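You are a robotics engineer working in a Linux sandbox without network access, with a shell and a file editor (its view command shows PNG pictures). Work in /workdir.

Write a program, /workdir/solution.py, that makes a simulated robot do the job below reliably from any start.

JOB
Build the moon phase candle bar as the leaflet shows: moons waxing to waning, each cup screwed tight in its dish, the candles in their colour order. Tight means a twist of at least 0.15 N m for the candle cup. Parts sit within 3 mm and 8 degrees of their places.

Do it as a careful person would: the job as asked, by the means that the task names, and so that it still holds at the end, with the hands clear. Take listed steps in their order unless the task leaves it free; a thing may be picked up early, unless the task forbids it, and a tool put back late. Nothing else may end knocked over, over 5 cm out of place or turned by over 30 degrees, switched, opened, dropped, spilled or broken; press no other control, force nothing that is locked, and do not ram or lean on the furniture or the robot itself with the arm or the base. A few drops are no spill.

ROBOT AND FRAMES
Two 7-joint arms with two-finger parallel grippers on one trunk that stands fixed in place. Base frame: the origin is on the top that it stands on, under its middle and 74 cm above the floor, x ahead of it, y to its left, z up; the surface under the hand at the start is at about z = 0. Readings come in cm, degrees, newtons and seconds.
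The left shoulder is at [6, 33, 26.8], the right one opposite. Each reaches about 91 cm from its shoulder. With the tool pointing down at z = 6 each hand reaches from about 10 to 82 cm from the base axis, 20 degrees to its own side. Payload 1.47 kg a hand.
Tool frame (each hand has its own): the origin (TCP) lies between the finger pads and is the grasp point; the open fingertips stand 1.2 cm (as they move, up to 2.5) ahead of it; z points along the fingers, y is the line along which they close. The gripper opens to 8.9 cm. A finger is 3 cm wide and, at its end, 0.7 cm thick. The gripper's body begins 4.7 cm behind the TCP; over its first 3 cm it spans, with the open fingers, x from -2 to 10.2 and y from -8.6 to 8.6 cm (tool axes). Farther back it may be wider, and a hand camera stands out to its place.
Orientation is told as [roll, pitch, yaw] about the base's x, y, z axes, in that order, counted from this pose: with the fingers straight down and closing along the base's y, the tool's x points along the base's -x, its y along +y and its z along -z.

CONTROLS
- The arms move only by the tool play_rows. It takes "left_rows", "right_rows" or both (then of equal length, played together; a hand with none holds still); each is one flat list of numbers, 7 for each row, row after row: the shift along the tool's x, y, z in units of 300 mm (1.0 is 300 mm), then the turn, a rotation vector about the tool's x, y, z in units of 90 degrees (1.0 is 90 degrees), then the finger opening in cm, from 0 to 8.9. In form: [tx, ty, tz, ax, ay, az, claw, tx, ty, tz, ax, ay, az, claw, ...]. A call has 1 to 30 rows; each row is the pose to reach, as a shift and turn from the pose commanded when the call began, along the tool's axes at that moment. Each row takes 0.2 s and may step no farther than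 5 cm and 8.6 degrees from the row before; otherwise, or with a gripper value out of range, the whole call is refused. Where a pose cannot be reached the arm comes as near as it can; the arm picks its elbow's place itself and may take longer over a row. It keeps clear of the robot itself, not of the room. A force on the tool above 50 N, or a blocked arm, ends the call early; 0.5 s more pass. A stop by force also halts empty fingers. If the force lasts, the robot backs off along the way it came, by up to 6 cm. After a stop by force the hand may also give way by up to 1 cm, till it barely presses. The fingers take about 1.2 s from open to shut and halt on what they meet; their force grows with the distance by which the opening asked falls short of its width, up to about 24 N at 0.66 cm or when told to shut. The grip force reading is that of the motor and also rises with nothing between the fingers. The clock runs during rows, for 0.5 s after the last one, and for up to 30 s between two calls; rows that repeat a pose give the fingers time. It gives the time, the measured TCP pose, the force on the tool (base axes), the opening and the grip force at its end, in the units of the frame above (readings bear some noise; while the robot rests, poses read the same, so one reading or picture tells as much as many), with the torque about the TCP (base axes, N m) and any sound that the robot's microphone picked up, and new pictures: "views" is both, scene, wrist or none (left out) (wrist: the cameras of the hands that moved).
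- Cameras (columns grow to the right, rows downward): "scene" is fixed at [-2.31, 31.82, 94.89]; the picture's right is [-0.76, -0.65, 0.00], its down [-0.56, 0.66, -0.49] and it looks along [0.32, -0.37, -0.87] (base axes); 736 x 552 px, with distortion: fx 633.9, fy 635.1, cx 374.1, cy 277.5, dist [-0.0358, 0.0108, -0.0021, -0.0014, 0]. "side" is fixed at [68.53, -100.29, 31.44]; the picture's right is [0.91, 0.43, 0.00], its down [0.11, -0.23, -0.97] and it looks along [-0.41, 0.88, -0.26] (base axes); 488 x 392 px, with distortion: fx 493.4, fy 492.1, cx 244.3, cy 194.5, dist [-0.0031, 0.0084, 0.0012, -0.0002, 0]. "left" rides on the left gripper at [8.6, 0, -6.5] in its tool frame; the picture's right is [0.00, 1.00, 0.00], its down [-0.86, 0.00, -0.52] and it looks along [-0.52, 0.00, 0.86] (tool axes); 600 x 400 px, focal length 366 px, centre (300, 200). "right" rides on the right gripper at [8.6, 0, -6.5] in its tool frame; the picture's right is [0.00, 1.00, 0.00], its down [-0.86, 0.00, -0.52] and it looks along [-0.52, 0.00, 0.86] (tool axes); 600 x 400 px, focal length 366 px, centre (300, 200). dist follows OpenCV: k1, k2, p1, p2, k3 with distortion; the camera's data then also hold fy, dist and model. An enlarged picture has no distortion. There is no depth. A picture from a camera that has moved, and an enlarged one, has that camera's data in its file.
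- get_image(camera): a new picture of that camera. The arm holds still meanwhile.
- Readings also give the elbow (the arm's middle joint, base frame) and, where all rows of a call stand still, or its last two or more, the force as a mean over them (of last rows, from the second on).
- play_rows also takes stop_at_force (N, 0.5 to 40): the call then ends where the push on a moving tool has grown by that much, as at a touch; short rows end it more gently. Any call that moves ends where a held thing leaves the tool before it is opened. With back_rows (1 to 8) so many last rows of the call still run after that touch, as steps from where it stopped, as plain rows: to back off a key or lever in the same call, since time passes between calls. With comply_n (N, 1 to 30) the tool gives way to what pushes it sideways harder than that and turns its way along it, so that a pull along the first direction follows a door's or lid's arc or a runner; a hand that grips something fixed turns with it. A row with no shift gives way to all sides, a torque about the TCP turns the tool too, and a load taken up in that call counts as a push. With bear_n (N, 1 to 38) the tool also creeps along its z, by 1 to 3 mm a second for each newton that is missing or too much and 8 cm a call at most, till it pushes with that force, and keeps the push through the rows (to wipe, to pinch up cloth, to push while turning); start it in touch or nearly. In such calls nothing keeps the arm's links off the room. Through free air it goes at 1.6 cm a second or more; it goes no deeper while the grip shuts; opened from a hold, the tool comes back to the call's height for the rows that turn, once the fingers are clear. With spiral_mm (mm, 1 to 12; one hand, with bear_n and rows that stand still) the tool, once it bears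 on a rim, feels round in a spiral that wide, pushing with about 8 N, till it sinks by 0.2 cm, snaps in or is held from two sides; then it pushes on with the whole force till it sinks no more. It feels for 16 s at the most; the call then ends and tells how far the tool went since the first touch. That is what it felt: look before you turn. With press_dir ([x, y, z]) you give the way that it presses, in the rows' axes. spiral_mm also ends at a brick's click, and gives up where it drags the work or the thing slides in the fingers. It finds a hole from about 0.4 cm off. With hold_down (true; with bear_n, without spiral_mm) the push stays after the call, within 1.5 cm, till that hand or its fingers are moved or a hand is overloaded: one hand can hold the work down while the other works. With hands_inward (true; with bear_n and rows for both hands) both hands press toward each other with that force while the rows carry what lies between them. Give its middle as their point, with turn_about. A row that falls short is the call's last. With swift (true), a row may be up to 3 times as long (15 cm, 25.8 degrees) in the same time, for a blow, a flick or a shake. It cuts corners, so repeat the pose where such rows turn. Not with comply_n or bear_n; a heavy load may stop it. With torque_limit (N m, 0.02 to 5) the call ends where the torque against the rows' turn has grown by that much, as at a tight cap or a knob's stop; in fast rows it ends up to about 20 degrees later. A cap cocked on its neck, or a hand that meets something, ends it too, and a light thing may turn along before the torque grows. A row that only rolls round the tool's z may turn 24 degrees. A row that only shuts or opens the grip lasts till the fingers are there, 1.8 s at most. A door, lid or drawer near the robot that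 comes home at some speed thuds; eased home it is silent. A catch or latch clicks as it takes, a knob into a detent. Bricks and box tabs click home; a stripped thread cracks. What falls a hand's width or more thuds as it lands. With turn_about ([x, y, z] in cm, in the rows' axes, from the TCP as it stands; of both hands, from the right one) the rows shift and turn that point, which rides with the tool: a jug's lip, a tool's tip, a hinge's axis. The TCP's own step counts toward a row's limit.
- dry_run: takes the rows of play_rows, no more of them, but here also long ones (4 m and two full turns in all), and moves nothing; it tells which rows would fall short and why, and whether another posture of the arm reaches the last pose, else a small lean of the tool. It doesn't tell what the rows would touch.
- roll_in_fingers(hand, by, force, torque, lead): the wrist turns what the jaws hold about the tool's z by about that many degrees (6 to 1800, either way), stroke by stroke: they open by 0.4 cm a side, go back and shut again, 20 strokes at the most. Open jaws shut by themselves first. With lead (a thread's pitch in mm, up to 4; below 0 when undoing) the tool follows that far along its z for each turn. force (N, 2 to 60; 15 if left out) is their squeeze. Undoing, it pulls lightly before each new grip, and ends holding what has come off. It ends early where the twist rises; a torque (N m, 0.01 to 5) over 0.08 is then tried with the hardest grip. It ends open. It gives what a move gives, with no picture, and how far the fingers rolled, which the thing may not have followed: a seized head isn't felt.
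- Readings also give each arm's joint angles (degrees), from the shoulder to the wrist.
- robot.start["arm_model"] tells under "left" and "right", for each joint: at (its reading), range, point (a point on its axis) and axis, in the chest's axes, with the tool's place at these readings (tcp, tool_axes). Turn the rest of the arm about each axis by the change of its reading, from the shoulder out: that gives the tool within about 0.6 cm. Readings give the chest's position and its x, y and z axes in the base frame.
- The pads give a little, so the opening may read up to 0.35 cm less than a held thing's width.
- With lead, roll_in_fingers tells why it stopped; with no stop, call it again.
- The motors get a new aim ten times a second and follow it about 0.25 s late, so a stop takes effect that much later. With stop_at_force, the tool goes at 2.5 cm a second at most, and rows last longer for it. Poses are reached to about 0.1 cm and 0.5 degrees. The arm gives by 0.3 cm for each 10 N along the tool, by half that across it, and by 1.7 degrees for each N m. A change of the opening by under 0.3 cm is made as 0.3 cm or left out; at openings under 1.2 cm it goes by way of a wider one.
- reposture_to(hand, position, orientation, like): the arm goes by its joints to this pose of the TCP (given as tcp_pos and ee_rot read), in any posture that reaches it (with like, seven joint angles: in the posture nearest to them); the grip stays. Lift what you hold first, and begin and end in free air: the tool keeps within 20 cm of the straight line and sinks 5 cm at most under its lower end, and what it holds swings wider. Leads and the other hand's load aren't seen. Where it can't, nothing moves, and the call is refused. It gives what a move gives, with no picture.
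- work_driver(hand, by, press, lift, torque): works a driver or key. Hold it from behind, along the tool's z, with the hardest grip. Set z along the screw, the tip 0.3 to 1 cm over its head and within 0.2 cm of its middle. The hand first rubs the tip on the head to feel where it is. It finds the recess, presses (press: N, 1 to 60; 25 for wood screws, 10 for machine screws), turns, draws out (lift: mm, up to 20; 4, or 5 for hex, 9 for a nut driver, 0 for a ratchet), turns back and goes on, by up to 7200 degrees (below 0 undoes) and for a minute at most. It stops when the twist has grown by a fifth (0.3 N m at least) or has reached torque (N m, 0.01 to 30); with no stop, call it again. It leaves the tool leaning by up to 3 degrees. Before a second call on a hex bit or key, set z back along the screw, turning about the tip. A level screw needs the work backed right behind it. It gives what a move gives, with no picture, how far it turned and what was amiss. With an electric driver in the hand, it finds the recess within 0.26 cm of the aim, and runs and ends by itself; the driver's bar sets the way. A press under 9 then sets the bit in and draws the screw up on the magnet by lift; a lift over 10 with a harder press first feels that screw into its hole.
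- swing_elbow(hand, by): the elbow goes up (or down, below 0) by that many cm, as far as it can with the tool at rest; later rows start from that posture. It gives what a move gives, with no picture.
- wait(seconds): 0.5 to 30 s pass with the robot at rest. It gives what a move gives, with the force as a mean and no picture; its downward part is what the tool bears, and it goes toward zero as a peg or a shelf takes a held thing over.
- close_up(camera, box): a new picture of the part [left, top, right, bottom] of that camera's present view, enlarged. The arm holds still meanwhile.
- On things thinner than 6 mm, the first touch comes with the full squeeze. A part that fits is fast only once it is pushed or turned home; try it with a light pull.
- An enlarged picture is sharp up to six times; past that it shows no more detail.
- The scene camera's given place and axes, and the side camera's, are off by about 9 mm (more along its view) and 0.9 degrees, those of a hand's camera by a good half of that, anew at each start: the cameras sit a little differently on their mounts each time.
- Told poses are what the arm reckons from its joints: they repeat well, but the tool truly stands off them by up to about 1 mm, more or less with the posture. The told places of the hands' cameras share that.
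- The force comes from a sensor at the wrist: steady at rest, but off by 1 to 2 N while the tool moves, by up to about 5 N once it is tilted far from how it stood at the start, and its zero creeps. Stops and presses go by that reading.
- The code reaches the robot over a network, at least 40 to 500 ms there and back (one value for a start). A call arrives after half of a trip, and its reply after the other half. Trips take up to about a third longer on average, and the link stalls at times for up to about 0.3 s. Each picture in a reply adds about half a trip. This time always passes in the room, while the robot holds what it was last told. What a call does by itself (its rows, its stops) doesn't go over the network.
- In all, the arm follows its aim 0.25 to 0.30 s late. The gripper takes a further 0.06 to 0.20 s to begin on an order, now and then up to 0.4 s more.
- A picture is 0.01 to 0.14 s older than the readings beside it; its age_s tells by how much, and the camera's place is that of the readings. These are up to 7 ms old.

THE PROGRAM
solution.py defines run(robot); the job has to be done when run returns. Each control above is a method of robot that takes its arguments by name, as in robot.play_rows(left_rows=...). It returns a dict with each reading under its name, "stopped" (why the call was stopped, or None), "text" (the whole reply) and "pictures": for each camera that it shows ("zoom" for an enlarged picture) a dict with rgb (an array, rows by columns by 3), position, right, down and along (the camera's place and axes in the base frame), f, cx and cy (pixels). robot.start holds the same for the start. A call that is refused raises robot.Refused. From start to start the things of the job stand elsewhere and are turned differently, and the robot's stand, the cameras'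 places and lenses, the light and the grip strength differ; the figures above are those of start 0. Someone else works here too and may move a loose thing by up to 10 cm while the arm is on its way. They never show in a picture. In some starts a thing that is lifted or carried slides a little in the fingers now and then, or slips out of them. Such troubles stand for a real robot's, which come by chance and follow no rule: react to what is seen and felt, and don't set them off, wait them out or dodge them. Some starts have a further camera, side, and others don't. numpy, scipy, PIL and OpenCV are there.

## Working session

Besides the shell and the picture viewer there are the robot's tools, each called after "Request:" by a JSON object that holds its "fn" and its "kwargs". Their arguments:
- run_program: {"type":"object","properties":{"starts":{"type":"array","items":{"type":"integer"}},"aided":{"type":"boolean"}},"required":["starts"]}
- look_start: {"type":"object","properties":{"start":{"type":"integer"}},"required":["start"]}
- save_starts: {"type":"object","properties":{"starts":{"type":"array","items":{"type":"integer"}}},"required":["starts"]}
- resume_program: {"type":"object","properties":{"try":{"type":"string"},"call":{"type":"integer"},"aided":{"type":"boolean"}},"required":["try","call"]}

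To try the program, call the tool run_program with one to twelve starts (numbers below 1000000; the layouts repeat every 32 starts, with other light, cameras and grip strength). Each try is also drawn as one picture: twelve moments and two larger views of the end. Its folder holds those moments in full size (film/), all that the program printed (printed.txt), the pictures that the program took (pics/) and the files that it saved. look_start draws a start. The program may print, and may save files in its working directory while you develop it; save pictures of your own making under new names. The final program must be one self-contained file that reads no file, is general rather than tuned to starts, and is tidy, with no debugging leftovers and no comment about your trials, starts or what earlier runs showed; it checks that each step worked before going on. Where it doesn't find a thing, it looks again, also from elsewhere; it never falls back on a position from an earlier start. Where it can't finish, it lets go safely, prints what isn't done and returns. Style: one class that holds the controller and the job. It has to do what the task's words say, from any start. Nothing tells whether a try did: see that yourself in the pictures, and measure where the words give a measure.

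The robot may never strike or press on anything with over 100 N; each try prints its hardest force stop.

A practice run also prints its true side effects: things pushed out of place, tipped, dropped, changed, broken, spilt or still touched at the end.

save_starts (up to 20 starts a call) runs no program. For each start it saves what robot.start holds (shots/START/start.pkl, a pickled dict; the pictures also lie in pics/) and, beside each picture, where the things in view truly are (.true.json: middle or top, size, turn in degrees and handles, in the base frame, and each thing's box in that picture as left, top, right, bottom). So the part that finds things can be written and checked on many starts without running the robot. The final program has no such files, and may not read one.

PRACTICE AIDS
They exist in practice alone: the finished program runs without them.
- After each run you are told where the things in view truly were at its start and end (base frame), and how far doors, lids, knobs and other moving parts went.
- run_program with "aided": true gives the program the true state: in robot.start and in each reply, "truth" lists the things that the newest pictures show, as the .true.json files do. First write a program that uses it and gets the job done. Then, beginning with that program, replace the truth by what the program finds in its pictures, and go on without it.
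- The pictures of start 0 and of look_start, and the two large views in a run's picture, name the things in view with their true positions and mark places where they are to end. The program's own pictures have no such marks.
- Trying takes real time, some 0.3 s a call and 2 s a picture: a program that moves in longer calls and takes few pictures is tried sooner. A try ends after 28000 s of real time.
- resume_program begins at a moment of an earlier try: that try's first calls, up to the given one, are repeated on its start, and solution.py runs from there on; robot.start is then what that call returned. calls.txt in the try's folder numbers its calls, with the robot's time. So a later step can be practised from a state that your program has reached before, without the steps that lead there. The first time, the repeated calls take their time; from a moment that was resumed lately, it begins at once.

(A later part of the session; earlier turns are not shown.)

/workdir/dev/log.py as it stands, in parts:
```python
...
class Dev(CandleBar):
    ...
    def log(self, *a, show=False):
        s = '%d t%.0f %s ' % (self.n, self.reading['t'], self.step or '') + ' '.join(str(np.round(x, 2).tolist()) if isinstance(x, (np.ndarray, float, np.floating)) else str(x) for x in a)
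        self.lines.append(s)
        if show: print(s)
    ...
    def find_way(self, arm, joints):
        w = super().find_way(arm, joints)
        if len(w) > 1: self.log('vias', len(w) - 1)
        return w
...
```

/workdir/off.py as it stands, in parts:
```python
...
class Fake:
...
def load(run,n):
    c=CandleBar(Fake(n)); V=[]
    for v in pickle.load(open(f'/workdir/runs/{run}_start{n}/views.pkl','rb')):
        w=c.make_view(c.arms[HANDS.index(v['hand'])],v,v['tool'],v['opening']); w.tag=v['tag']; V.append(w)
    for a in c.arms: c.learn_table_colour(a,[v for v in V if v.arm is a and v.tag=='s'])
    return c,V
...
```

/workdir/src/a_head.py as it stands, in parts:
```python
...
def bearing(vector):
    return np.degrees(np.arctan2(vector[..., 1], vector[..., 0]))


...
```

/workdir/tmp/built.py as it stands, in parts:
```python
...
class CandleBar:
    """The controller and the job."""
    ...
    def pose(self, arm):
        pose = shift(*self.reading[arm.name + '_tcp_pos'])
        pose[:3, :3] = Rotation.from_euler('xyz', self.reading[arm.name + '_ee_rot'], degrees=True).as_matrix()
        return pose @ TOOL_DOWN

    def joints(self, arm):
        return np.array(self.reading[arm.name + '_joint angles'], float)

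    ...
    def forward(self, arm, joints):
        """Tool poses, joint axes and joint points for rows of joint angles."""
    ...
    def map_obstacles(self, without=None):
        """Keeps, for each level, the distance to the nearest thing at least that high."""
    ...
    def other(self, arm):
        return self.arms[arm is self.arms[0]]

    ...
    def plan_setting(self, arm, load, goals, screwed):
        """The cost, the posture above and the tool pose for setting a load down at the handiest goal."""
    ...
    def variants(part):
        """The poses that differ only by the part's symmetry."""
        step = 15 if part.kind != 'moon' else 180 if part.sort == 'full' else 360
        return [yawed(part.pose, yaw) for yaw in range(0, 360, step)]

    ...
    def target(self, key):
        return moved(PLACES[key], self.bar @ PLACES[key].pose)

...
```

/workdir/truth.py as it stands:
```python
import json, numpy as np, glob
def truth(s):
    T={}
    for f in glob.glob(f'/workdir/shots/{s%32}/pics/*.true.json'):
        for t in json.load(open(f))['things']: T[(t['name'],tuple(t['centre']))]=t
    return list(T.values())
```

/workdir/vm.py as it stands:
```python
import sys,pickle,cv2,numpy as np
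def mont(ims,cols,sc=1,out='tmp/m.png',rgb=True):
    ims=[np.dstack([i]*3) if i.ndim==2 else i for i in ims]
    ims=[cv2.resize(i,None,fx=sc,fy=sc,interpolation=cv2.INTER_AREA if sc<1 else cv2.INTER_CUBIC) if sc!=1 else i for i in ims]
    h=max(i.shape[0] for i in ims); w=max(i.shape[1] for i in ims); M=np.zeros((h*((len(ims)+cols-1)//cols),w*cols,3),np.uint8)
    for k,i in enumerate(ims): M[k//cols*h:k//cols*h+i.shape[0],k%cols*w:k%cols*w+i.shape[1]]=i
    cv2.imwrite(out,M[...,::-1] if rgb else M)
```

Request:
{"fn": "run_program", "kwargs": {"starts": [0,1,2,3,4,5,6,7,8,9,10,11], "aided": true}}

```text
start 0: the program ran to its end; ended at 864 s after 472 calls; force stops 0; side effects: none; picture: runs/025_start0/film.png
truly, at the start (base frame, cm): candle bar middle [26.5, -11.5, 1.7], turned -88.0 degrees; crescent moon middle [39.4, 4.6, 4.1], turned -85.0 degrees; half moon middle [38.5, -46.5, 4.1], turned 90.0 degrees; gibbous moon middle [38.5, 15.8, 4.1], turned -85.0 degrees; full moon middle [38.9, 10.7, 4.1], turned -85.0 degrees; gibbous moon middle [38.5, -40.6, 4.1], turned -90.0 degrees; half moon middle [39.8, 0.1, 4.1], turned 95.0 degrees; crescent moon middle [38.5, -33.6, 4.1], turned -90.0 degrees; drip dish middle [38.8, 28.7, 0.6], turned -113.0 degrees; drip dish middle [11.7, -20.6, 0.6], turned -16.0 degrees; drip dish middle [46.4, -43.7, 0.6], turned 52.0 degrees; drip dish middle [32.5, -60.0, 0.6], turned 168.0 degrees; chime candle middle [39.8, -18.8, 5.6], turned -92.0 degrees; chime candle middle [40.0, -13.6, 5.6], turned -92.0 degrees; chime candle middle [39.5, -24.0, 5.6], turned -92.0 degrees; chime candle middle [40.2, -8.4, 5.6], turned -92.0 degrees
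truly, at the end (base frame, cm): candle bar middle [25.5, -11.5, 1.7], turned -87.0 degrees; crescent moon middle [28.4, 5.5, 4.3], turned -87.0 degrees; half moon middle [39.2, -46.4, 4.1], turned 93.0 degrees; gibbous moon middle [28.9, -6.1, 4.3], turned -87.0 degrees; full moon middle [29.1, -11.3, 4.3], turned -88.0 degrees; gibbous moon middle [39.2, -40.5, 4.1], turned -89.0 degrees; half moon middle [28.7, -0.3, 4.3], turned -87.0 degrees; crescent moon middle [39.0, -33.5, 4.1], turned -91.0 degrees; drip dish middle [38.8, 28.7, 0.6], turned -113.0 degrees; drip dish middle [11.7, -20.6, 0.6], turned -16.0 degrees; drip dish middle [46.4, -43.7, 0.6], turned 52.0 degrees; drip dish middle [32.5, -60.0, 0.6], turned 168.0 degrees; chime candle middle [39.8, -18.8, 5.6], turned -92.0 degrees; chime candle middle [40.0, -13.6, 5.6], turned -92.0 degrees; chime candle middle [39.5, -24.0, 5.6], turned -92.0 degrees; chime candle middle [40.2, -8.4, 5.6], turned -92.0 degrees
moon 5: the bar is not where it was
moon 5: the bar is not where it was
moon 5: the bar is not where it was
moon 6: the bar is not where it was
moon 6: the bar is not where it was
moon 6: the bar is not where it was
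moon 7: the bar is not where it was
moon 7: the bar is not where it was
                ~~~~~~~^^
  File "solution.py", line 1193, in build
    self.place(key)
    ~~~~~~~~~~^^^^^
  File "solution.py", line 1265, in place
    if time.time() - T0 > LIMIT or sum('SETBACK' in l for l in self.lines) >= 8: raise RuntimeError('dev limit')
                                                                                 ^^^^^^^^^^^^^^^^^^^^^^^^^^^^^^^
RuntimeError: dev limit

done 4 calls 472 t 863.1 real 2192 cpu 54

start 1: the program ran to its end; ended at 1341 s after 644 calls; force stops 0; side effects: none; picture: runs/025_start1/film.png
truly, at the start (base frame, cm): candle bar middle [27.2, 15.2, 1.7], turned -88.0 degrees; crescent moon middle [39.3, 37.8, 4.1], turned -87.0 degrees; half moon middle [38.9, -17.9, 4.1], turned 83.0 degrees; gibbous moon middle [38.7, 49.0, 4.1], turned -87.0 degrees; full moon middle [38.9, 43.9, 4.1], turned -87.0 degrees; gibbous moon middle [39.7, -12.1, 4.1], turned -97.0 degrees; half moon middle [39.5, 33.3, 4.1], turned 93.0 degrees; crescent moon middle [40.5, -5.1, 4.1], turned -97.0 degrees; drip dish middle [21.6, 65.0, 0.6], turned 67.0 degrees; drip dish middle [28.7, 45.8, 0.6], turned -13.0 degrees; drip dish middle [9.7, 5.0, 0.6], turned -126.0 degrees; drip dish middle [38.8, -29.9, 0.6], turned 42.0 degrees; chime candle middle [43.9, 12.4, 5.6], turned -79.0 degrees; chime candle middle [42.9, 17.5, 5.6], turned -79.0 degrees; chime candle middle [45.0, 7.3, 5.6], turned -79.0 degrees; chime candle middle [41.9, 22.6, 5.6], turned -79.0 degrees
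truly, at the end (base frame, cm): candle bar middle [26.8, 14.3, 1.7], turned -86.0 degrees; crescent moon middle [29.4, 31.4, 4.3], turned -86.0 degrees; half moon middle [31.1, 3.5, 4.3], turned 94.0 degrees; gibbous moon middle [30.1, 19.8, 4.3], turned -86.0 degrees; full moon middle [30.4, 14.6, 4.3], turned 94.0 degrees; gibbous moon middle [30.8, 9.3, 4.3], turned 94.0 degrees; half moon middle [29.7, 25.6, 4.3], turned -86.0 degrees; crescent moon middle [31.5, -2.3, 4.3], turned 94.0 degrees; drip dish middle [23.5, 29.1, 2.8], turned -20.0 degrees; drip dish middle [24.0, 19.2, 2.8], turned -104.0 degrees; drip dish middle [24.7, 9.2, 2.8], turned 30.0 degrees; drip dish middle [25.4, -0.8, 2.8], turned 4.0 degrees; chime candle middle [43.9, 12.4, 5.6], turned -79.0 degrees; chime candle middle [42.9, 17.5, 5.6], turned -79.0 degrees; chime candle middle [45.0, 7.3, 5.6], turned -79.0 degrees; chime candle middle [41.9, 22.6, 5.6], turned -79.0 degrees
moon 7: the moon does not go into its place
cup 1: the cup is not in the hand
cup 1: the arm cannot get there
cup 1: the arm cannot get there
cup 2: the cup is not in the hand
cup 2: the arm cannot get there
cup 2: the arm cannot get there
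cup 3: there is no free way
                ~~~~~~~^^
  File "solution.py", line 1193, in build
    self.place(key)
    ~~~~~~~~~~^^^^^
  File "solution.py", line 1265, in place
    if time.time() - T0 > LIMIT or sum('SETBACK' in l for l in self.lines) >= 8: raise RuntimeError('dev limit')
                                                                                 ^^^^^^^^^^^^^^^^^^^^^^^^^^^^^^^
RuntimeError: dev limit

done 11 calls 634 t 1340.6 real 3594 cpu 142

start 2: the program ran to its end; ended at 989 s after 505 calls; force stops 0; side effects: none; picture: runs/025_start2/film.png
truly, at the start (base frame, cm): candle bar middle [15.0, -4.6, 1.7], turned 99.0 degrees; crescent moon middle [40.0, 14.4, 4.1], turned -95.0 degrees; half moon middle [28.9, -32.4, 4.1], turned 93.0 degrees; gibbous moon middle [41.0, 25.5, 4.1], turned -95.0 degrees; full moon middle [40.5, 20.5, 4.1], turned -95.0 degrees; gibbous moon middle [28.6, -26.6, 4.1], turned -87.0 degrees; half moon middle [39.7, 9.9, 4.1], turned 85.0 degrees; crescent moon middle [28.2, -19.6, 4.1], turned -87.0 degrees; drip dish middle [43.2, 37.9, 0.6], turned 178.0 degrees; drip dish middle [29.8, -7.7, 0.6], turned -20.0 degrees; drip dish middle [24.4, -50.0, 0.6], turned 46.0 degrees; drip dish middle [20.3, -35.7, 0.6], turned 169.0 degrees; chime candle middle [40.0, -9.4, 5.6], turned -101.0 degrees; chime candle middle [40.9, -4.3, 5.6], turned -101.0 degrees; chime candle middle [39.0, -14.5, 5.6], turned -101.0 degrees; chime candle middle [41.9, 0.8, 5.6], turned -101.0 degrees
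truly, at the end (base frame, cm): candle bar middle [16.2, -5.6, 1.7], turned 99.0 degrees; crescent moon middle [10.0, 10.5, 4.3], turned -81.0 degrees; half moon middle [14.4, -17.0, 4.3], turned 99.0 degrees; gibbous moon middle [13.5, -11.3, 4.3], turned 99.0 degrees; full moon middle [12.7, -6.1, 4.3], turned -81.0 degrees; gibbous moon middle [11.8, -0.9, 4.3], turned -81.0 degrees; half moon middle [10.9, 4.8, 4.3], turned -80.0 degrees; crescent moon middle [28.0, -19.5, 4.1], turned -84.0 degrees; drip dish middle [17.8, -0.3, 2.8], turned -174.0 degrees; drip dish middle [28.8, 1.0, 0.6], turned -14.0 degrees; drip dish middle [21.0, -20.1, 2.8], turned 92.0 degrees; drip dish middle [20.4, -35.9, 0.6], turned 163.0 degrees; chime candle middle [40.0, -9.4, 5.6], turned -101.0 degrees; chime candle middle [40.9, -4.3, 5.6], turned -101.0 degrees; chime candle middle [39.0, -14.5, 5.6], turned -101.0 degrees; chime candle middle [41.9, 0.8, 5.6], turned -101.0 degrees
moon 1: the arm cannot get there
moon 1: the arm cannot get there
moon 1: the arm cannot get there
moon 5: no moon for this place is in sight
dish 2: the arm cannot get there
dish 2: the dish is not in the hand
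dish 2: the arm cannot get there
dish 4: the dish is not in the hand
                ~~~~~~~^^
  File "solution.py", line 1193, in build
    self.place(key)
    ~~~~~~~~~~^^^^^
  File "solution.py", line 1265, in place
    if time.time() - T0 > LIMIT or sum('SETBACK' in l for l in self.lines) >= 8: raise RuntimeError('dev limit')
                                                                                 ^^^^^^^^^^^^^^^^^^^^^^^^^^^^^^^
RuntimeError: dev limit

done 8 calls 495 t 988.0 real 2595 cpu 61

start 3: the program ran to its end; ended at 886 s after 493 calls; force stops 0; side effects: none; picture: runs/025_start3/film.png
truly, at the start (base frame, cm): candle bar middle [15.1, -4.9, 1.7], turned 89.0 degrees; crescent moon middle [28.6, 12.5, 4.1], turned -94.0 degrees; half moon middle [28.5, -41.5, 4.1], turned 90.0 degrees; gibbous moon middle [29.3, 23.7, 4.1], turned -94.0 degrees; full moon middle [29.0, 18.6, 4.1], turned -94.0 degrees; gibbous moon middle [28.5, -35.6, 4.1], turned -90.0 degrees; half moon middle [28.3, 8.0, 4.1], turned 86.0 degrees; crescent moon middle [28.5, -28.6, 4.1], turned -90.0 degrees; drip dish middle [1.5, 12.3, 0.6], turned 121.0 degrees; drip dish middle [10.1, 23.1, 0.6], turned 10.0 degrees; drip dish middle [18.4, -35.9, 0.6], turned 79.0 degrees; drip dish middle [35.8, -50.7, 0.6], turned -79.0 degrees; chime candle middle [28.8, -14.3, 5.6], turned -92.0 degrees; chime candle middle [29.0, -9.1, 5.6], turned -92.0 degrees; chime candle middle [28.7, -19.5, 5.6], turned -92.0 degrees; chime candle middle [29.2, -3.9, 5.6], turned -92.0 degrees
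truly, at the end (base frame, cm): candle bar middle [15.2, -6.3, 1.7], turned 91.0 degrees; crescent moon middle [11.2, 10.5, 4.3], turned -89.0 degrees; half moon middle [11.9, -17.4, 4.3], turned 91.0 degrees; gibbous moon middle [11.5, -1.1, 4.3], turned -89.0 degrees; full moon middle [11.6, -6.3, 4.3], turned -89.0 degrees; gibbous moon middle [11.8, -11.6, 4.3], turned 91.0 degrees; half moon middle [11.3, 4.7, 4.3], turned -89.0 degrees; crescent moon middle [12.1, -23.2, 4.3], turned 91.0 degrees; drip dish middle [1.3, 12.3, 0.6], turned 150.0 degrees; drip dish middle [10.1, 23.1, 0.6], turned 10.0 degrees; drip dish middle [18.4, -35.9, 0.6], turned 79.0 degrees; drip dish middle [36.1, -50.4, 0.6], turned -75.0 degrees; chime candle middle [28.8, -14.3, 5.6], turned -92.0 degrees; chime candle middle [29.0, -9.1, 5.6], turned -92.0 degrees; chime candle middle [28.7, -19.5, 5.6], turned -92.0 degrees; chime candle middle [29.2, -3.9, 5.6], turned -92.0 degrees
dish 1: the arm cannot get there
dish 1: the arm cannot get there
dish 1: the arm cannot get there
dish 2: there is no free way
dish 2: the hand met something on its way to the dish
dish 2: the hand met something on its way to the dish
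dish 3: there is no free way
dish 3: there is no free way
                ~~~~~~~^^
  File "solution.py", line 1193, in build
    self.place(key)
    ~~~~~~~~~~^^^^^
  File "solution.py", line 1265, in place
    if time.time() - T0 > LIMIT or sum('SETBACK' in l for l in self.lines) >= 8: raise RuntimeError('dev limit')
                                                                                 ^^^^^^^^^^^^^^^^^^^^^^^^^^^^^^^
RuntimeError: dev limit

done 7 calls 487 t 885.3 real 2323 cpu 57

start 4: the program ran to its end; ended at 1675 s after 753 calls; force stops 0; side effects: none; picture: runs/025_start4/film.png
truly, at the start (base frame, cm): candle bar middle [26.4, 25.4, 1.7], turned -89.0 degrees; crescent moon middle [36.8, 46.1, 4.1], turned -89.0 degrees; half moon middle [40.9, -8.6, 4.1], turned 95.0 degrees; gibbous moon middle [36.6, 57.3, 4.1], turned -89.0 degrees; full moon middle [36.7, 52.2, 4.1], turned -89.0 degrees; gibbous moon middle [40.4, -2.7, 4.1], turned -85.0 degrees; half moon middle [36.8, 41.6, 4.1], turned 91.0 degrees; crescent moon middle [39.8, 4.3, 4.1], turned -85.0 degrees; drip dish middle [47.0, 68.8, 0.6], turned -111.0 degrees; drip dish middle [11.7, 59.1, 0.6], turned 9.0 degrees; drip dish middle [13.2, 16.9, 0.6], turned -35.0 degrees; drip dish middle [13.7, 2.1, 0.6], turned -179.0 degrees; chime candle middle [41.8, 23.3, 5.6], turned -88.0 degrees; chime candle middle [41.7, 28.5, 5.6], turned -88.0 degrees; chime candle middle [42.0, 18.1, 5.6], turned -88.0 degrees; chime candle middle [41.5, 33.7, 5.6], turned -88.0 degrees
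truly, at the end (base frame, cm): candle bar middle [25.9, 25.5, 1.7], turned -90.0 degrees; crescent moon middle [29.6, 42.3, 4.3], turned -90.0 degrees; half moon middle [29.6, 14.4, 4.3], turned 90.0 degrees; gibbous moon middle [29.7, 30.7, 4.3], turned -90.0 degrees; full moon middle [29.5, 25.5, 4.3], turned 90.0 degrees; gibbous moon middle [29.6, 20.2, 4.3], turned 90.0 degrees; half moon middle [29.5, 36.5, 4.3], turned -90.0 degrees; crescent moon middle [29.7, 8.6, 4.3], turned 90.0 degrees; drip dish middle [23.5, 40.4, 2.8], turned -141.0 degrees; drip dish middle [23.6, 30.4, 2.8], turned -72.0 degrees; drip dish middle [23.6, 20.5, 2.7], turned 25.0 degrees; drip dish middle [23.6, 10.5, 2.7], turned 32.0 degrees; chime candle middle [27.6, 41.3, 6.4], turned -177.0 degrees; chime candle middle [27.6, 30.6, 6.5], turned -97.0 degrees; chime candle middle [23.6, 20.5, 8.9], turned -88.0 degrees; chime candle middle [41.5, 33.7, 5.6], turned -88.0 degrees
cup 1: the arm cannot get there
cup 1: the arm cannot get there
cup 1: the arm cannot get there
cup 2: the arm cannot get there
cup 2: the arm cannot get there
cup 2: the arm cannot get there
cup 3: the arm cannot get there
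                ~~~~~~~^^
  File "solution.py", line 1193, in build
    self.place(key)
    ~~~~~~~~~~^^^^^
  File "solution.py", line 1265, in place
    if time.time() - T0 > LIMIT or sum('SETBACK' in l for l in self.lines) >= 8: raise RuntimeError('dev limit')
                                                                                 ^^^^^^^^^^^^^^^^^^^^^^^^^^^^^^^
RuntimeError: dev limit

done 16 calls 736 t 1674.1 real 4509 cpu 101

start 5: the program ran to its end; ended at 619 s after 380 calls; force stops 0; side effects: mb cup1 is still touched; picture: runs/025_start5/film.png
truly, at the start (base frame, cm): candle bar middle [26.3, -17.4, 1.7], turned -91.0 degrees; crescent moon middle [38.5, 6.2, 4.1], turned -93.0 degrees; half moon middle [41.0, -45.2, 4.1], turned 97.0 degrees; gibbous moon middle [39.1, 17.4, 4.1], turned -93.0 degrees; full moon middle [38.9, 12.4, 4.1], turned -93.0 degrees; gibbous moon middle [40.3, -39.3, 4.1], turned -83.0 degrees; half moon middle [38.3, 1.7, 4.1], turned 87.0 degrees; crescent moon middle [39.4, -32.4, 4.1], turned -83.0 degrees; drip dish middle [10.0, -9.7, 0.6], turned -53.0 degrees; drip dish middle [16.9, 25.6, 0.6], turned 164.0 degrees; drip dish middle [8.3, -22.6, 0.6], turned 94.0 degrees; drip dish middle [16.1, -58.4, 0.6], turned 55.0 degrees; chime candle middle [43.0, -16.9, 5.6], turned -79.0 degrees; chime candle middle [42.1, -11.8, 5.6], turned -79.0 degrees; chime candle middle [44.0, -22.0, 5.6], turned -79.0 degrees; chime candle middle [41.1, -6.7, 5.6], turned -79.0 degrees
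truly, at the end (base frame, cm): candle bar middle [25.7, -16.8, 1.7], turned -91.0 degrees; crescent moon middle [29.5, 0.0, 4.3], turned -91.0 degrees; half moon middle [29.2, -27.9, 4.3], turned 89.0 degrees; gibbous moon middle [29.4, -11.6, 4.3], turned -91.0 degrees; full moon middle [29.3, -16.9, 4.3], turned -91.0 degrees; gibbous moon middle [29.3, -22.1, 4.3], turned 89.0 degrees; half moon middle [29.5, -5.8, 4.3], turned -91.0 degrees; crescent moon middle [29.2, -33.7, 4.3], turned 89.0 degrees; drip dish middle [23.4, -11.7, 2.8], turned -2.0 degrees; drip dish middle [16.9, 25.6, 0.6], turned 164.0 degrees; drip dish middle [23.2, -21.7, 2.8], turned 151.0 degrees; drip dish middle [23.2, -31.8, 2.8], turned 133.0 degrees; chime candle middle [43.0, -16.9, 5.6], turned -79.0 degrees; chime candle middle [42.1, -11.8, 5.6], turned -79.0 degrees; chime candle middle [44.0, -22.0, 5.6], turned -79.0 degrees; chime candle middle [41.1, -6.7, 5.6], turned -79.0 degrees
dish 1: the hand met something on its way to the dish
dish 1: the hand met something on its way to the dish
dish 1: the hand met something on its way to the dish
dish 2: the dish is not in the hand
cup 1: the spot is not free
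y", line 1180, in recover
    self.put_back(arm)
    ~~~~~~~~~~~~~^^^^^
  File "solution.py", line 1111, in put_back
    seat = self.carry(arm, self.variants(part)) @ inverse(arm.load.pose)
           ~~~~~~~~~~^^^^^^^^^^^^^^^^^^^^^^^^^^
  File "solution.py", line 1053, in carry
    raise Setback(f'the {arm.load.kind} cannot be set down there')
<run_path>.Setback: the cup cannot be set down there

done 10 calls 380 t 618.7 real 1819 cpu 39

start 6: the program ran to its end; ended at 1302 s after 670 calls; force stops 0; side effects: none; picture: runs/025_start6/film.png
truly, at the start (base frame, cm): candle bar middle [23.0, -19.9, 1.7], turned -89.0 degrees; crescent moon middle [33.5, 1.6, 4.1], turned -90.0 degrees; half moon middle [39.6, -51.4, 4.1], turned 93.0 degrees; gibbous moon middle [33.5, 12.8, 4.1], turned -90.0 degrees; full moon middle [33.5, 7.8, 4.1], turned -90.0 degrees; gibbous moon middle [39.3, -45.5, 4.1], turned -87.0 degrees; half moon middle [33.5, -2.8, 4.1], turned 90.0 degrees; crescent moon middle [38.9, -38.6, 4.1], turned -87.0 degrees; drip dish middle [9.3, 19.9, 0.6], turned 165.0 degrees; drip dish middle [3.8, -18.4, 0.6], turned -162.0 degrees; drip dish middle [7.3, -50.2, 0.6], turned 57.0 degrees; drip dish middle [13.7, -61.3, 0.6], turned -161.0 degrees; chime candle middle [36.7, -23.4, 5.6], turned -100.0 degrees; chime candle middle [37.6, -18.3, 5.6], turned -100.0 degrees; chime candle middle [35.7, -28.5, 5.6], turned -100.0 degrees; chime candle middle [38.5, -13.2, 5.6], turned -100.0 degrees
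truly, at the end (base frame, cm): candle bar middle [22.8, -19.7, 1.7], turned -89.0 degrees; crescent moon middle [26.1, -2.8, 4.3], turned -89.0 degrees; half moon middle [26.6, -30.7, 4.3], turned 91.0 degrees; gibbous moon middle [26.3, -14.4, 4.3], turned -89.0 degrees; full moon middle [26.4, -19.6, 4.3], turned -89.0 degrees; gibbous moon middle [26.5, -24.9, 4.3], turned 91.0 degrees; half moon middle [26.2, -8.6, 4.3], turned -89.0 degrees; crescent moon middle [26.7, -36.5, 4.3], turned 91.0 degrees; drip dish middle [9.3, 20.0, 0.6], turned 165.0 degrees; drip dish middle [20.4, -14.6, 2.8], turned -11.0 degrees; drip dish middle [20.5, -24.7, 2.8], turned 14.0 degrees; drip dish middle [13.8, -61.4, 0.6], turned -163.0 degrees; chime candle middle [36.3, -23.2, 5.6], turned -85.0 degrees; chime candle middle [37.1, -18.1, 5.6], turned -85.0 degrees; chime candle middle [35.9, -28.5, 5.6], turned -95.0 degrees; chime candle middle [38.5, -13.1, 5.6], turned -96.0 degrees
dish 1: the arm cannot get there
dish 1: the arm cannot get there
dish 1: the arm cannot get there
dish 4: the arm cannot get there
dish 4: the arm cannot get there
dish 4: the arm cannot get there
cup 2: the cup does not tighten
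cup 2: the arm cannot get there
                ~~~~~~~^^
  File "solution.py", line 1193, in build
    self.place(key)
    ~~~~~~~~~~^^^^^
  File "solution.py", line 1265, in place
    if time.time() - T0 > LIMIT or sum('SETBACK' in l for l in self.lines) >= 8: raise RuntimeError('dev limit')
                                                                                 ^^^^^^^^^^^^^^^^^^^^^^^^^^^^^^^
RuntimeError: dev limit

done 10 calls 652 t 1302.3 real 3626 cpu 93

start 7: the program ran to its end; ended at 849 s after 512 calls; force stops 0; side effects: none; picture: runs/025_start7/film.png
truly, at the start (base frame, cm): candle bar middle [27.8, -12.4, 1.7], turned -92.0 degrees; crescent moon middle [40.4, 8.9, 4.1], turned -84.0 degrees; half moon middle [38.5, -46.5, 4.1], turned 90.0 degrees; gibbous moon middle [39.3, 20.0, 4.1], turned -84.0 degrees; full moon middle [39.8, 15.0, 4.1], turned -84.0 degrees; gibbous moon middle [38.5, -40.6, 4.1], turned -90.0 degrees; half moon middle [40.9, 4.4, 4.1], turned 96.0 degrees; crescent moon middle [38.5, -33.6, 4.1], turned -90.0 degrees; drip dish middle [28.3, 21.5, 0.6], turned 59.0 degrees; drip dish middle [19.7, 24.8, 0.6], turned -76.0 degrees; drip dish middle [45.8, -32.0, 0.6], turned -69.0 degrees; drip dish middle [14.0, -58.6, 0.6], turned 42.0 degrees; chime candle middle [43.4, -15.8, 5.6], turned -84.0 degrees; chime candle middle [42.8, -10.6, 5.6], turned -84.0 degrees; chime candle middle [44.0, -21.0, 5.6], turned -84.0 degrees; chime candle middle [42.3, -5.4, 5.6], turned -84.0 degrees
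truly, at the end (base frame, cm): candle bar middle [27.0, -12.4, 1.7], turned -91.0 degrees; crescent moon middle [30.8, 4.3, 4.3], turned -91.0 degrees; half moon middle [30.5, -23.6, 4.3], turned 89.0 degrees; gibbous moon middle [30.7, -7.2, 4.3], turned -91.0 degrees; full moon middle [39.7, 15.0, 4.1], turned -81.0 degrees; gibbous moon middle [30.6, -17.7, 4.3], turned 90.0 degrees; half moon middle [30.8, -1.4, 4.3], turned -91.0 degrees; crescent moon middle [30.4, -29.4, 4.3], turned 89.0 degrees; drip dish middle [24.7, -7.5, 2.8], turned 14.0 degrees; drip dish middle [24.8, 2.5, 2.8], turned 134.0 degrees; drip dish middle [24.6, -17.4, 2.8], turned 81.0 degrees; drip dish middle [24.5, -27.4, 2.8], turned 117.0 degrees; chime candle middle [43.4, -15.8, 5.6], turned -84.0 degrees; chime candle middle [42.8, -10.6, 5.6], turned -84.0 degrees; chime candle middle [44.0, -21.0, 5.6], turned -84.0 degrees; chime candle middle [42.3, -5.4, 5.6], turned -84.0 degrees
moon 4: the bar is not where it was
moon 4: the bar is not where it was
moon 4: the bar is not where it was
cup 1: the cup is not in the hand
cup 1: the cup is not in the hand
cup 1: the cup is not in the hand
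cup 2: the cup is not in the hand
cup 2: the cup is not in the hand
                ~~~~~~~^^
  File "solution.py", line 1193, in build
    self.place(key)
    ~~~~~~~~~~^^^^^
  File "solution.py", line 1265, in place
    if time.time() - T0 > LIMIT or sum('SETBACK' in l for l in self.lines) >= 8: raise RuntimeError('dev limit')
                                                                                 ^^^^^^^^^^^^^^^^^^^^^^^^^^^^^^^
RuntimeError: dev limit

done 10 calls 512 t 848.8 real 2355 cpu 64

start 8: the program ran to its end; ended at 1092 s after 559 calls; force stops 0; side effects: none; picture: runs/025_start8/film.png
truly, at the start (base frame, cm): candle bar middle [27.2, -2.4, 1.7], turned -91.0 degrees; crescent moon middle [38.3, 16.8, 4.1], turned -95.0 degrees; half moon middle [39.1, -36.5, 4.1], turned 95.0 degrees; gibbous moon middle [39.3, 28.0, 4.1], turned -95.0 degrees; full moon middle [38.8, 23.0, 4.1], turned -95.0 degrees; gibbous moon middle [38.6, -30.6, 4.1], turned -85.0 degrees; half moon middle [37.9, 12.4, 4.1], turned 85.0 degrees; crescent moon middle [37.9, -23.6, 4.1], turned -85.0 degrees; drip dish middle [14.5, 12.9, 0.6], turned 106.0 degrees; drip dish middle [20.7, 31.5, 0.6], turned 106.0 degrees; drip dish middle [8.9, -22.2, 0.6], turned -1.0 degrees; drip dish middle [53.5, -28.6, 0.6], turned -51.0 degrees; chime candle middle [39.9, -8.6, 5.6], turned -84.0 degrees; chime candle middle [39.4, -3.4, 5.6], turned -84.0 degrees; chime candle middle [40.4, -13.8, 5.6], turned -84.0 degrees; chime candle middle [38.9, 1.7, 5.6], turned -84.0 degrees
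truly, at the end (base frame, cm): candle bar middle [26.4, -2.6, 1.7], turned -92.0 degrees; crescent moon middle [30.5, 14.2, 4.3], turned -92.0 degrees; half moon middle [29.7, -13.7, 4.3], turned 88.0 degrees; gibbous moon middle [30.2, 2.6, 4.3], turned -92.0 degrees; full moon middle [30.0, -2.7, 4.3], turned -92.0 degrees; gibbous moon middle [29.9, -7.9, 4.3], turned 89.0 degrees; half moon middle [30.4, 8.4, 4.3], turned -92.0 degrees; crescent moon middle [38.2, -23.5, 4.1], turned -82.0 degrees; drip dish middle [24.2, 2.4, 2.8], turned 89.0 degrees; drip dish middle [20.8, 31.7, 0.6], turned 106.0 degrees; drip dish middle [23.9, -7.6, 2.8], turned 104.0 degrees; drip dish middle [23.7, -17.5, 2.8], turned 54.0 degrees; chime candle middle [39.9, -8.6, 5.6], turned -84.0 degrees; chime candle middle [39.4, -3.4, 5.6], turned -84.0 degrees; chime candle middle [40.4, -13.8, 5.6], turned -84.0 degrees; chime candle middle [38.9, 1.7, 5.6], turned -84.0 degrees
moon 7: the bar is not where it was
moon 7: the bar is not where it was
moon 7: the bar is not where it was
dish 1: the bar is not where it was
dish 1: the hand met something on its way to the dish
dish 1: the bar is not where it was
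dish 4: there is no free way
cup 2: the hand met something on its way to the cup
                ~~~~~~~^^
  File "solution.py", line 1193, in build
    self.place(key)
    ~~~~~~~~~~^^^^^
  File "solution.py", line 1265, in place
    if time.time() - T0 > LIMIT or sum('SETBACK' in l for l in self.lines) >= 8: raise RuntimeError('dev limit')
                                                                                 ^^^^^^^^^^^^^^^^^^^^^^^^^^^^^^^
RuntimeError: dev limit

done 10 calls 554 t 1091.3 real 3195 cpu 56

start 9: the program ran to its end; ended at 1232 s after 599 calls; force stops 0; side effects: mb cup2 is still touched; picture: runs/025_start9/film.png
truly, at the start (base frame, cm): candle bar middle [27.1, -5.9, 1.7], turned -90.0 degrees; crescent moon middle [40.0, 14.6, 4.1], turned -78.0 degrees; half moon middle [38.5, -36.5, 4.1], turned 90.0 degrees; gibbous moon middle [37.7, 25.6, 4.1], turned -78.0 degrees; full moon middle [38.8, 20.6, 4.1], turned -78.0 degrees; gibbous moon middle [38.5, -30.6, 4.1], turned -90.0 degrees; half moon middle [40.9, 10.2, 4.1], turned 102.0 degrees; crescent moon middle [38.5, -23.6, 4.1], turned -90.0 degrees; drip dish middle [18.1, 29.8, 0.6], turned 22.0 degrees; drip dish middle [14.7, 8.8, 0.6], turned 99.0 degrees; drip dish middle [46.4, -26.1, 0.6], turned 95.0 degrees; drip dish middle [6.8, -21.4, 0.6], turned -99.0 degrees; chime candle middle [42.2, -8.7, 5.6], turned -90.0 degrees; chime candle middle [42.2, -3.5, 5.6], turned -90.0 degrees; chime candle middle [42.2, -13.9, 5.6], turned -90.0 degrees; chime candle middle [42.1, 1.7, 5.6], turned -90.0 degrees
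truly, at the end (base frame, cm): candle bar middle [26.7, -5.2, 1.7], turned -92.0 degrees; crescent moon middle [30.8, 11.5, 4.3], turned -92.0 degrees; half moon middle [30.0, -16.3, 4.3], turned 88.0 degrees; gibbous moon middle [30.5, 0.0, 4.3], turned -92.0 degrees; full moon middle [30.3, -5.3, 4.3], turned -92.0 degrees; gibbous moon middle [30.1, -10.5, 4.3], turned 88.0 degrees; half moon middle [30.7, 5.7, 4.3], turned -92.0 degrees; crescent moon middle [29.8, -22.1, 4.3], turned 88.0 degrees; drip dish middle [18.2, 29.9, 0.6], turned -140.0 degrees; drip dish middle [24.5, -0.2, 2.7], turned 112.0 degrees; drip dish middle [23.9, -20.1, 2.8], turned 59.0 degrees; drip dish middle [24.1, -10.1, 2.7], turned 4.0 degrees; chime candle middle [42.2, -8.7, 5.6], turned -90.0 degrees; chime candle middle [42.2, -3.5, 5.6], turned -90.0 degrees; chime candle middle [42.2, -13.9, 5.6], turned -90.0 degrees; chime candle middle [42.1, 1.7, 5.6], turned -90.0 degrees
dish 1: the arm cannot get there
dish 1: the arm cannot get there
dish 1: the hand met something on its way to the dish
cup 1: the hand met something on its way to the cup
cup 2: the bar is not where it was
cup 3: the hand met something on its way to the cup
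cup 4: the arm cannot get there
y", line 1180, in recover
    self.put_back(arm)
    ~~~~~~~~~~~~~^^^^^
  File "solution.py", line 1111, in put_back
    seat = self.carry(arm, self.variants(part)) @ inverse(arm.load.pose)
           ~~~~~~~~~~^^^^^^^^^^^^^^^^^^^^^^^^^^
  File "solution.py", line 1053, in carry
    raise Setback(f'the {arm.load.kind} cannot be set down there')
<run_path>.Setback: the cup cannot be set down there

done 13 calls 592 t 1231.8 real 3700 cpu 65

start 10: the program ran to its end; ended at 1318 s after 631 calls; force stops 0; side effects: none; picture: runs/025_start10/film.png
truly, at the start (base frame, cm): candle bar middle [25.5, -25.8, 1.7], turned -90.0 degrees; crescent moon middle [37.9, -4.9, 4.1], turned -86.0 degrees; half moon middle [39.0, -59.0, 4.1], turned 95.0 degrees; gibbous moon middle [37.1, 6.2, 4.1], turned -86.0 degrees; full moon middle [37.5, 1.2, 4.1], turned -86.0 degrees; gibbous moon middle [38.4, -53.1, 4.1], turned -85.0 degrees; half moon middle [38.2, -9.4, 4.1], turned 94.0 degrees; crescent moon middle [37.8, -46.1, 4.1], turned -85.0 degrees; drip dish middle [40.0, 15.2, 0.6], turned 97.0 degrees; drip dish middle [46.0, -9.1, 0.6], turned 6.0 degrees; drip dish middle [23.0, -57.1, 0.6], turned 56.0 degrees; drip dish middle [8.8, -44.3, 0.6], turned 138.0 degrees; chime candle middle [41.7, -29.0, 5.6], turned -95.0 degrees; chime candle middle [42.2, -23.8, 5.6], turned -95.0 degrees; chime candle middle [41.3, -34.1, 5.6], turned -95.0 degrees; chime candle middle [42.7, -18.6, 5.6], turned -95.0 degrees
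truly, at the end (base frame, cm): candle bar middle [25.6, -25.1, 1.7], turned -91.0 degrees; crescent moon middle [29.5, -8.3, 4.3], turned -91.0 degrees; half moon middle [29.1, -36.2, 4.3], turned 89.0 degrees; gibbous moon middle [29.3, -19.9, 4.3], turned -91.0 degrees; full moon middle [29.2, -25.1, 4.3], turned -91.0 degrees; gibbous moon middle [29.2, -30.4, 4.3], turned 89.0 degrees; half moon middle [29.4, -14.1, 4.3], turned -91.0 degrees; crescent moon middle [29.0, -42.0, 4.3], turned 89.0 degrees; drip dish middle [23.4, -10.0, 2.7], turned 36.0 degrees; drip dish middle [23.3, -20.0, 2.8], turned 154.0 degrees; drip dish middle [23.1, -40.1, 2.8], turned 115.0 degrees; drip dish middle [23.1, -30.0, 2.8], turned -165.0 degrees; chime candle middle [41.7, -29.0, 5.6], turned -95.0 degrees; chime candle middle [42.2, -23.8, 5.6], turned -95.0 degrees; chime candle middle [41.3, -34.1, 5.6], turned -95.0 degrees; chime candle middle [42.7, -18.6, 5.6], turned -95.0 degrees
dish 3: the dish is not in the hand
dish 3: the arm cannot get there
cup 1: the cup is not in the hand
cup 2: the cup is not in the hand
cup 2: the hand met something on its way to the cup
cup 2: the cup is not in the hand
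cup 3: the arm cannot get there
cup 3: the arm cannot get there
                ~~~~~~~^^
  File "solution.py", line 1193, in build
    self.place(key)
    ~~~~~~~~~~^^^^^
  File "solution.py", line 1265, in place
    if time.time() - T0 > LIMIT or sum('SETBACK' in l for l in self.lines) >= 8: raise RuntimeError('dev limit')
                                                                                 ^^^^^^^^^^^^^^^^^^^^^^^^^^^^^^^
RuntimeError: dev limit

done 12 calls 623 t 1317.5 real 3586 cpu 65

start 11: the program ran to its end; ended at 584 s after 350 calls; force stops 0; side effects: none; picture: runs/025_start11/film.png
truly, at the start (base frame, cm): candle bar middle [18.5, -0.2, 1.7], turned -71.0 degrees; crescent moon middle [38.4, 17.9, 4.1], turned -94.0 degrees; half moon middle [38.4, -38.1, 4.1], turned 94.0 degrees; gibbous moon middle [39.2, 29.1, 4.1], turned -94.0 degrees; full moon middle [38.8, 24.0, 4.1], turned -94.0 degrees; gibbous moon middle [38.0, -32.2, 4.1], turned -86.0 degrees; half moon middle [38.0, 13.4, 4.1], turned 86.0 degrees; crescent moon middle [37.5, -25.2, 4.1], turned -86.0 degrees; drip dish middle [20.4, 39.1, 0.6], turned 15.0 degrees; drip dish middle [51.0, 28.1, 0.6], turned -135.0 degrees; drip dish middle [22.6, -32.5, 0.6], turned -33.0 degrees; drip dish middle [22.1, -47.8, 0.6], turned -94.0 degrees; chime candle middle [36.2, -7.7, 5.6], turned -100.0 degrees; chime candle middle [37.1, -2.6, 5.6], turned -100.0 degrees; chime candle middle [35.3, -12.8, 5.6], turned -100.0 degrees; chime candle middle [38.0, 2.6, 5.6], turned -100.0 degrees
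truly, at the end (base frame, cm): candle bar middle [18.5, -0.2, 1.7], turned -71.0 degrees; crescent moon middle [38.4, 17.9, 4.1], turned -90.0 degrees; half moon middle [25.5, -9.5, 4.3], turned 108.0 degrees; gibbous moon middle [20.2, 5.9, 4.3], turned -71.0 degrees; full moon middle [21.9, 0.9, 4.3], turned -71.0 degrees; gibbous moon middle [23.6, -4.0, 4.3], turned 109.0 degrees; half moon middle [18.4, 11.4, 4.3], turned -72.0 degrees; crescent moon middle [27.3, -15.0, 4.3], turned 109.0 degrees; drip dish middle [15.6, 43.9, 0.6], turned 24.0 degrees; drip dish middle [51.0, 28.1, 0.6], turned -135.0 degrees; drip dish middle [22.6, -32.5, 0.6], turned -33.0 degrees; drip dish middle [22.1, -47.8, 0.6], turned -94.0 degrees; chime candle middle [36.2, -7.7, 5.6], turned -100.0 degrees; chime candle middle [37.1, -2.6, 5.6], turned -100.0 degrees; chime candle middle [35.3, -12.8, 5.6], turned -100.0 degrees; chime candle middle [38.0, 2.6, 5.6], turned -100.0 degrees
moon 1: the arm cannot get there
moon 1: the arm cannot get there
moon 1: the arm cannot get there
dish 1: the dish is not in the hand
dish 1: the arm was stopped on its way
e "solution.py", line 1111, in put_back
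    seat = self.carry(arm, self.variants(part)) @ inverse(arm.load.pose)
           ~~~~~~~~~~^^^^^^^^^^^^^^^^^^^^^^^^^^
  File "solution.py", line 1055, in carry
    self.check_hold(arm)
    ~~~~~~~~~~~~~~~^^^^^
  File "solution.py", line 1030, in check_hold
    raise Setback(f'the {kind} is not in the hand')
<run_path>.Setback: the dish is not in the hand

done 6 calls 344 t 584.0 real 1566 cpu 40
```

```bash
cd /workdir; cat runs/025_start*/log.txt | grep REFUSED | cut -d' ' -f4- | cut -c1-170 | sed 's/[0-9.]\+/N/g' | sort | uniq -c | sort -rn | head; for s in 2 11 3; do echo == $s; grep -B7 -m1 "SETBACK the arm cannot" runs/025_start$s/log.txt | cut -c1-210; done
```

```text
     87 REFUSED reposture_to it found no way there; nothing moved
== 2
68 t120 moon0 sight moon crescent [28.05, -19.0, 2.0] d [-0.08, 0.01] score 0.88
68 t120 moon0 take right moon crescent cost 1.62 tilt 0.0 q [30, -37, 0, 166, 0, 51, -64]
71 t126 moon0 sight moon crescent [28.13, -19.1, 2.0] d [0.08, -0.1] score 0.87
75 t136 moon0 held w 0.8
76 t136 moon0 SNAP fit
76 t136 moon0 REFUSED reposture_to it found no way there; nothing moved
78 t141 moon0 REFUSED reposture_to it found no way there; nothing moved
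78 t141 moon0 SETBACK the arm cannot get there
== 11
61 t96 moon0 take left moon crescent cost 4.61 tilt 0.0 q [26, -13, 0, 148, 0, 45, 110]
64 t105 moon0 sight moon crescent [38.39, 18.37, 2.0] d [-0.11, -0.01] score 0.82
68 t113 moon0 held w 0.8
69 t113 moon0 SNAP fit
69 t113 moon0 vias 1
70 t115 moon0 REFUSED reposture_to it found no way there; nothing moved
72 t118 moon0 REFUSED reposture_to it found no way there; nothing moved
72 t118 moon0 SETBACK the arm cannot get there
== 3
207 t391 dish0 vias 2
211 t398 dish0 sight dish None [35.84, -50.63, 0.0] d [0.02, 0.07] score 0.86
215 t408 dish0 held w 5.07
216 t408 dish0 SNAP fit
216 t408 dish0 vias 2
217 t410 dish0 REFUSED reposture_to it found no way there; nothing moved
219 t415 dish0 REFUSED reposture_to it found no way there; nothing moved
219 t415 dish0 SETBACK the arm cannot get there
```

```bash
cd /workdir && cat >> off.py <<'EOF'
import zlib,re
def state(run,n,call,D=None):
    D=D or pickle.load(open(f'/workdir/runs/{run}_start{n}/views.pkl','rb'))
    c=CandleBar.__new__(CandleBar); vars(c).update(pickle.loads(zlib.decompress(D['states'][call]))); c.robot=Fake(0); c.map_obstacles(); return c
def loglines(run,n): return open(f'/workdir/runs/{run}_start{n}/log.txt').read().split('\n')
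def desc(P): return '(%.0f,%.0f,%.0f az%.0f t%.0f)'%(*P[:3,3],bearing(P[:3,0]+1e-9*P[:3,2]),np.degrees(np.arcsin(P[2,0])))
EOF
cat > tmp/b.py <<'EOF'
exec(open('/workdir/off.py').read())
for n in range(12):
    L=loglines('025',n); D=pickle.load(open(f'/workdir/runs/025_start{n}/views.pkl','rb')); seen=set()
    for i,l in enumerate(L):
        if 'SNAP fit' in l and any('REFUSED' in x for x in L[i+1:i+3]):
            call,_,step=l.split()[:3]
            if step in seen: continue
            seen.add(step)
            c=state('025',n,int(call),D); arm=[a for a in c.arms if a.load][0]; key=(step[:-1],int(step[-1]))
            cost,q,seat=c.plan_setting(arm,arm.load,c.variants(c.target(key)),key[0]=='cup')
            stops=c.find_way(arm,q)
            print(n,step,arm.name,'other',desc(c.pose(c.other(arm))),[x.split()[0]+x.split()[3][:3] for x in L[i:i+6]])
            for s in [c.joints(arm)]+stops: print('    ',desc(c.forward(arm,s[None])[0][0]),s.round().astype(int))
EOF
python tmp/b.py
```

```text
1 cup0 left other (18,-67,36 az-70 t0) ['438SNA', '438via', '438REF', '439REF', '439SET', '442sto']
     (52,40,11 az15 t-0) [ -7   9  -1 127   0  44   7]
     (23,29,20 az80 t-0) [ 68 -37 -35 149 158 -65 -51]
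     (23,29,13 az80 t-0) [ 61 -27 -35 155 160 -50 -58]
1 cup1 left other (18,-67,36 az-70 t-0) ['568SNA', '568via', '569REF', '571REF', '571SET', '571via']
     (59,45,11 az15 t0) [-12  21  -1 110   0  49   2]
     (59,45,32 az15 t0) [-13  12  -1  86   0  81   2]
     (24,19,13 az35 t-0) [121 -35 -63 148 142 -56 -59]
2 moon0 right other (18,67,36 az70 t-0) ['76SNA', '76REF', '78REF', '78SET', '81sto', '81low']
     (28,-20,13 az94 t-0) [ 31 -37   0 166   0  51 -64]
     (14,-21,13 az-81 t0) [ 90 -31 -23 160 164 -50 -19]
2 dish1 right other (18,67,36 az70 t-0) ['358SNA', '358via', '359REF', '360REF', '360SET', '363sto']
     (20,-36,9 az120 t-0) [ 47 -31 -40 164 151 -44  92]
     (20,-36,20 az120 t-0) [ 63 -54 -37 155 150 -74 107]
     (19,-10,12 az9 t0) [ 60 -33   0 166   0  47  51]
3 dish0 right other (18,67,36 az70 t-0) ['216SNA', '216via', '217REF', '219REF', '219SET', '219via']
     (36,-51,10 az-30 t0) [-28 -10  -2 153  -1  38   0]
     (36,-51,32 az-30 t0) [-28 -26  -2 127  -1  79   0]
     (18,-21,32 az-164 t-0) [112 -43 -31 132 159 -87  74]
     (18,-21,12 az-164 t-0) [102 -28 -41 157 156 -47  67]
4 cup0 left other (18,-67,36 az-70 t-0) ['295SNA', '295via', '295REF', '296REF', '296SET', '299sto']
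     (24,58,11 az60 t0) [-53 -20  -1 159   0  41   6]
     (23,41,20 az151 t0) [ -90  -39   42  147 -153  -66  -95]
     (23,41,13 az151 t0) [ -82  -27   44  152 -156  -50  -86]
4 cup1 left other (18,-67,36 az-70 t-0) ['427SNA', '427via', '428REF', '430REF', '430SET', '430via']
     (50,50,11 az15 t-0) [-19  10  -2 126   0  44  -6]
     (50,50,32 az15 t-0) [-19  -1  -2 103   0  78  -6]
     (24,31,32 az91 t0) [ 76 -43 -33 131 158 -87 -37]
     (24,31,13 az91 t0) [ 60 -27 -38 154 158 -50 -50]
6 moon6 right other (18,67,36 az70 t0) ['194SNA', '194REF', '199bar', '201sto', '201low', '203sto']
     (39,-39,14 az-86 t20) [  0 -20   0 154 -27  47 106]
     (27,-37,14 az91 t20) [ -25  -42   -3  167   17   65 -127]
6 dish0 left other (18,-67,36 az-70 t0) ['215SNA', '215REF', '216REF', '216SET', '219sto', '219low']
     (9,20,10 az150 t-0) [116 -28 -28 165 161 -42  76]
     (20,-5,12 az-14 t-0) [ 70  -2   0 140   0  43  56]
6 dish2 right other (18,67,36 az70 t0) ['336SNA', '336via', '336REF', '342bar', '344sto', '344low']
     (7,-50,10 az15 t20) [-106   -4   -9  154 -159  -46   34]
     (21,-25,20 az-29 t20) [ 66 -33  -1 155 157 -61 -73]
     (21,-25,12 az-29 t20) [ 69 -23   0 164 152 -45 -60]
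6 dish3 right other (18,67,36 az70 t0) ['356SNA', '356via', '356REF', '358REF', '358SET', '358REF']
     (14,-61,9 az-60 t-0) [-73 -22  -2 163  -2  39 -14]
     (21,-35,20 az-14 t-0) [  41  -41  -28  153  161  -66 -138]
     (21,-35,12 az-14 t-0) [  33  -29  -28  161  162  -46 -145]
6 cup1 right other (18,67,36 az70 t-0) ['618SNA', '618via', '618REF', '620REF', '620SET', '623sto']
     (26,-54,11 az-45 t-0) [-45 -25  -1 162  -1  43  -1]
     (20,-15,20 az46 t-0) [ -48  -62   58  144 -132  -84  116]
     (20,-15,13 az46 t-0) [ -45  -55   67  150 -127  -70  117]
8 dish0 right other (18,67,36 az70 t0) ['306SNA', '306REF', '311SET', '311REF', '317sto', '317low']
     (21,32,10 az-30 t-38) [58 44 12 82 37 56 74]
     (25,13,12 az-166 t-38) [ 82   7  -5 134 -62  38 -66]
9 dish0 left other (18,-67,36 az-70 t-0) ['208SNA', '208REF', '209REF', '209SET', '209via', '213low']
     (18,30,9 az15 t0) [  56  -30  -27  167  160  -43 -118]
     (24,9,12 az-15 t0) [ 52 -23   0 159   0  44  38]
10 dish2 right other (18,67,36 az70 t-0) ['278SNA', '278via', '278REF', '279REF', '279SET', '282sto']
     (9,-44,10 az-90 t-20) [ 19 -70 -73 162 133 -76 -93]
     (23,-31,20 az-1 t-20) [  5 -43   0 156   2  87   6]
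     (23,-31,12 az-1 t-20) [  5 -36   0 166   2  71   5]
10 cup2 right other (18,67,36 az70 t-0) ['546SNA', '546via', '546REF', '547REF', '547SET', '550sto']
     (54,-60,11 az-30 t-0) [-27  23  -2 107   1  50   0]
     (23,-31,32 az104 t0) [ -57  -43   31  132 -159  -87   41]
     (23,-31,13 az104 t0) [ -38  -27   33  156 -161  -49   55]
11 moon0 left other (18,-67,36 az-70 t-0) ['69SNA', '69via', '70REF', '72REF', '72SET', '72via']
     (38,17,13 az88 t0) [ 22 -13   3 148   1  45 113]
     (38,17,20 az88 t0) [ 22 -20   3 141   1  58 113]
     (17,16,13 az109 t-0) [121 -28 -48 152 153 -51  23]
```

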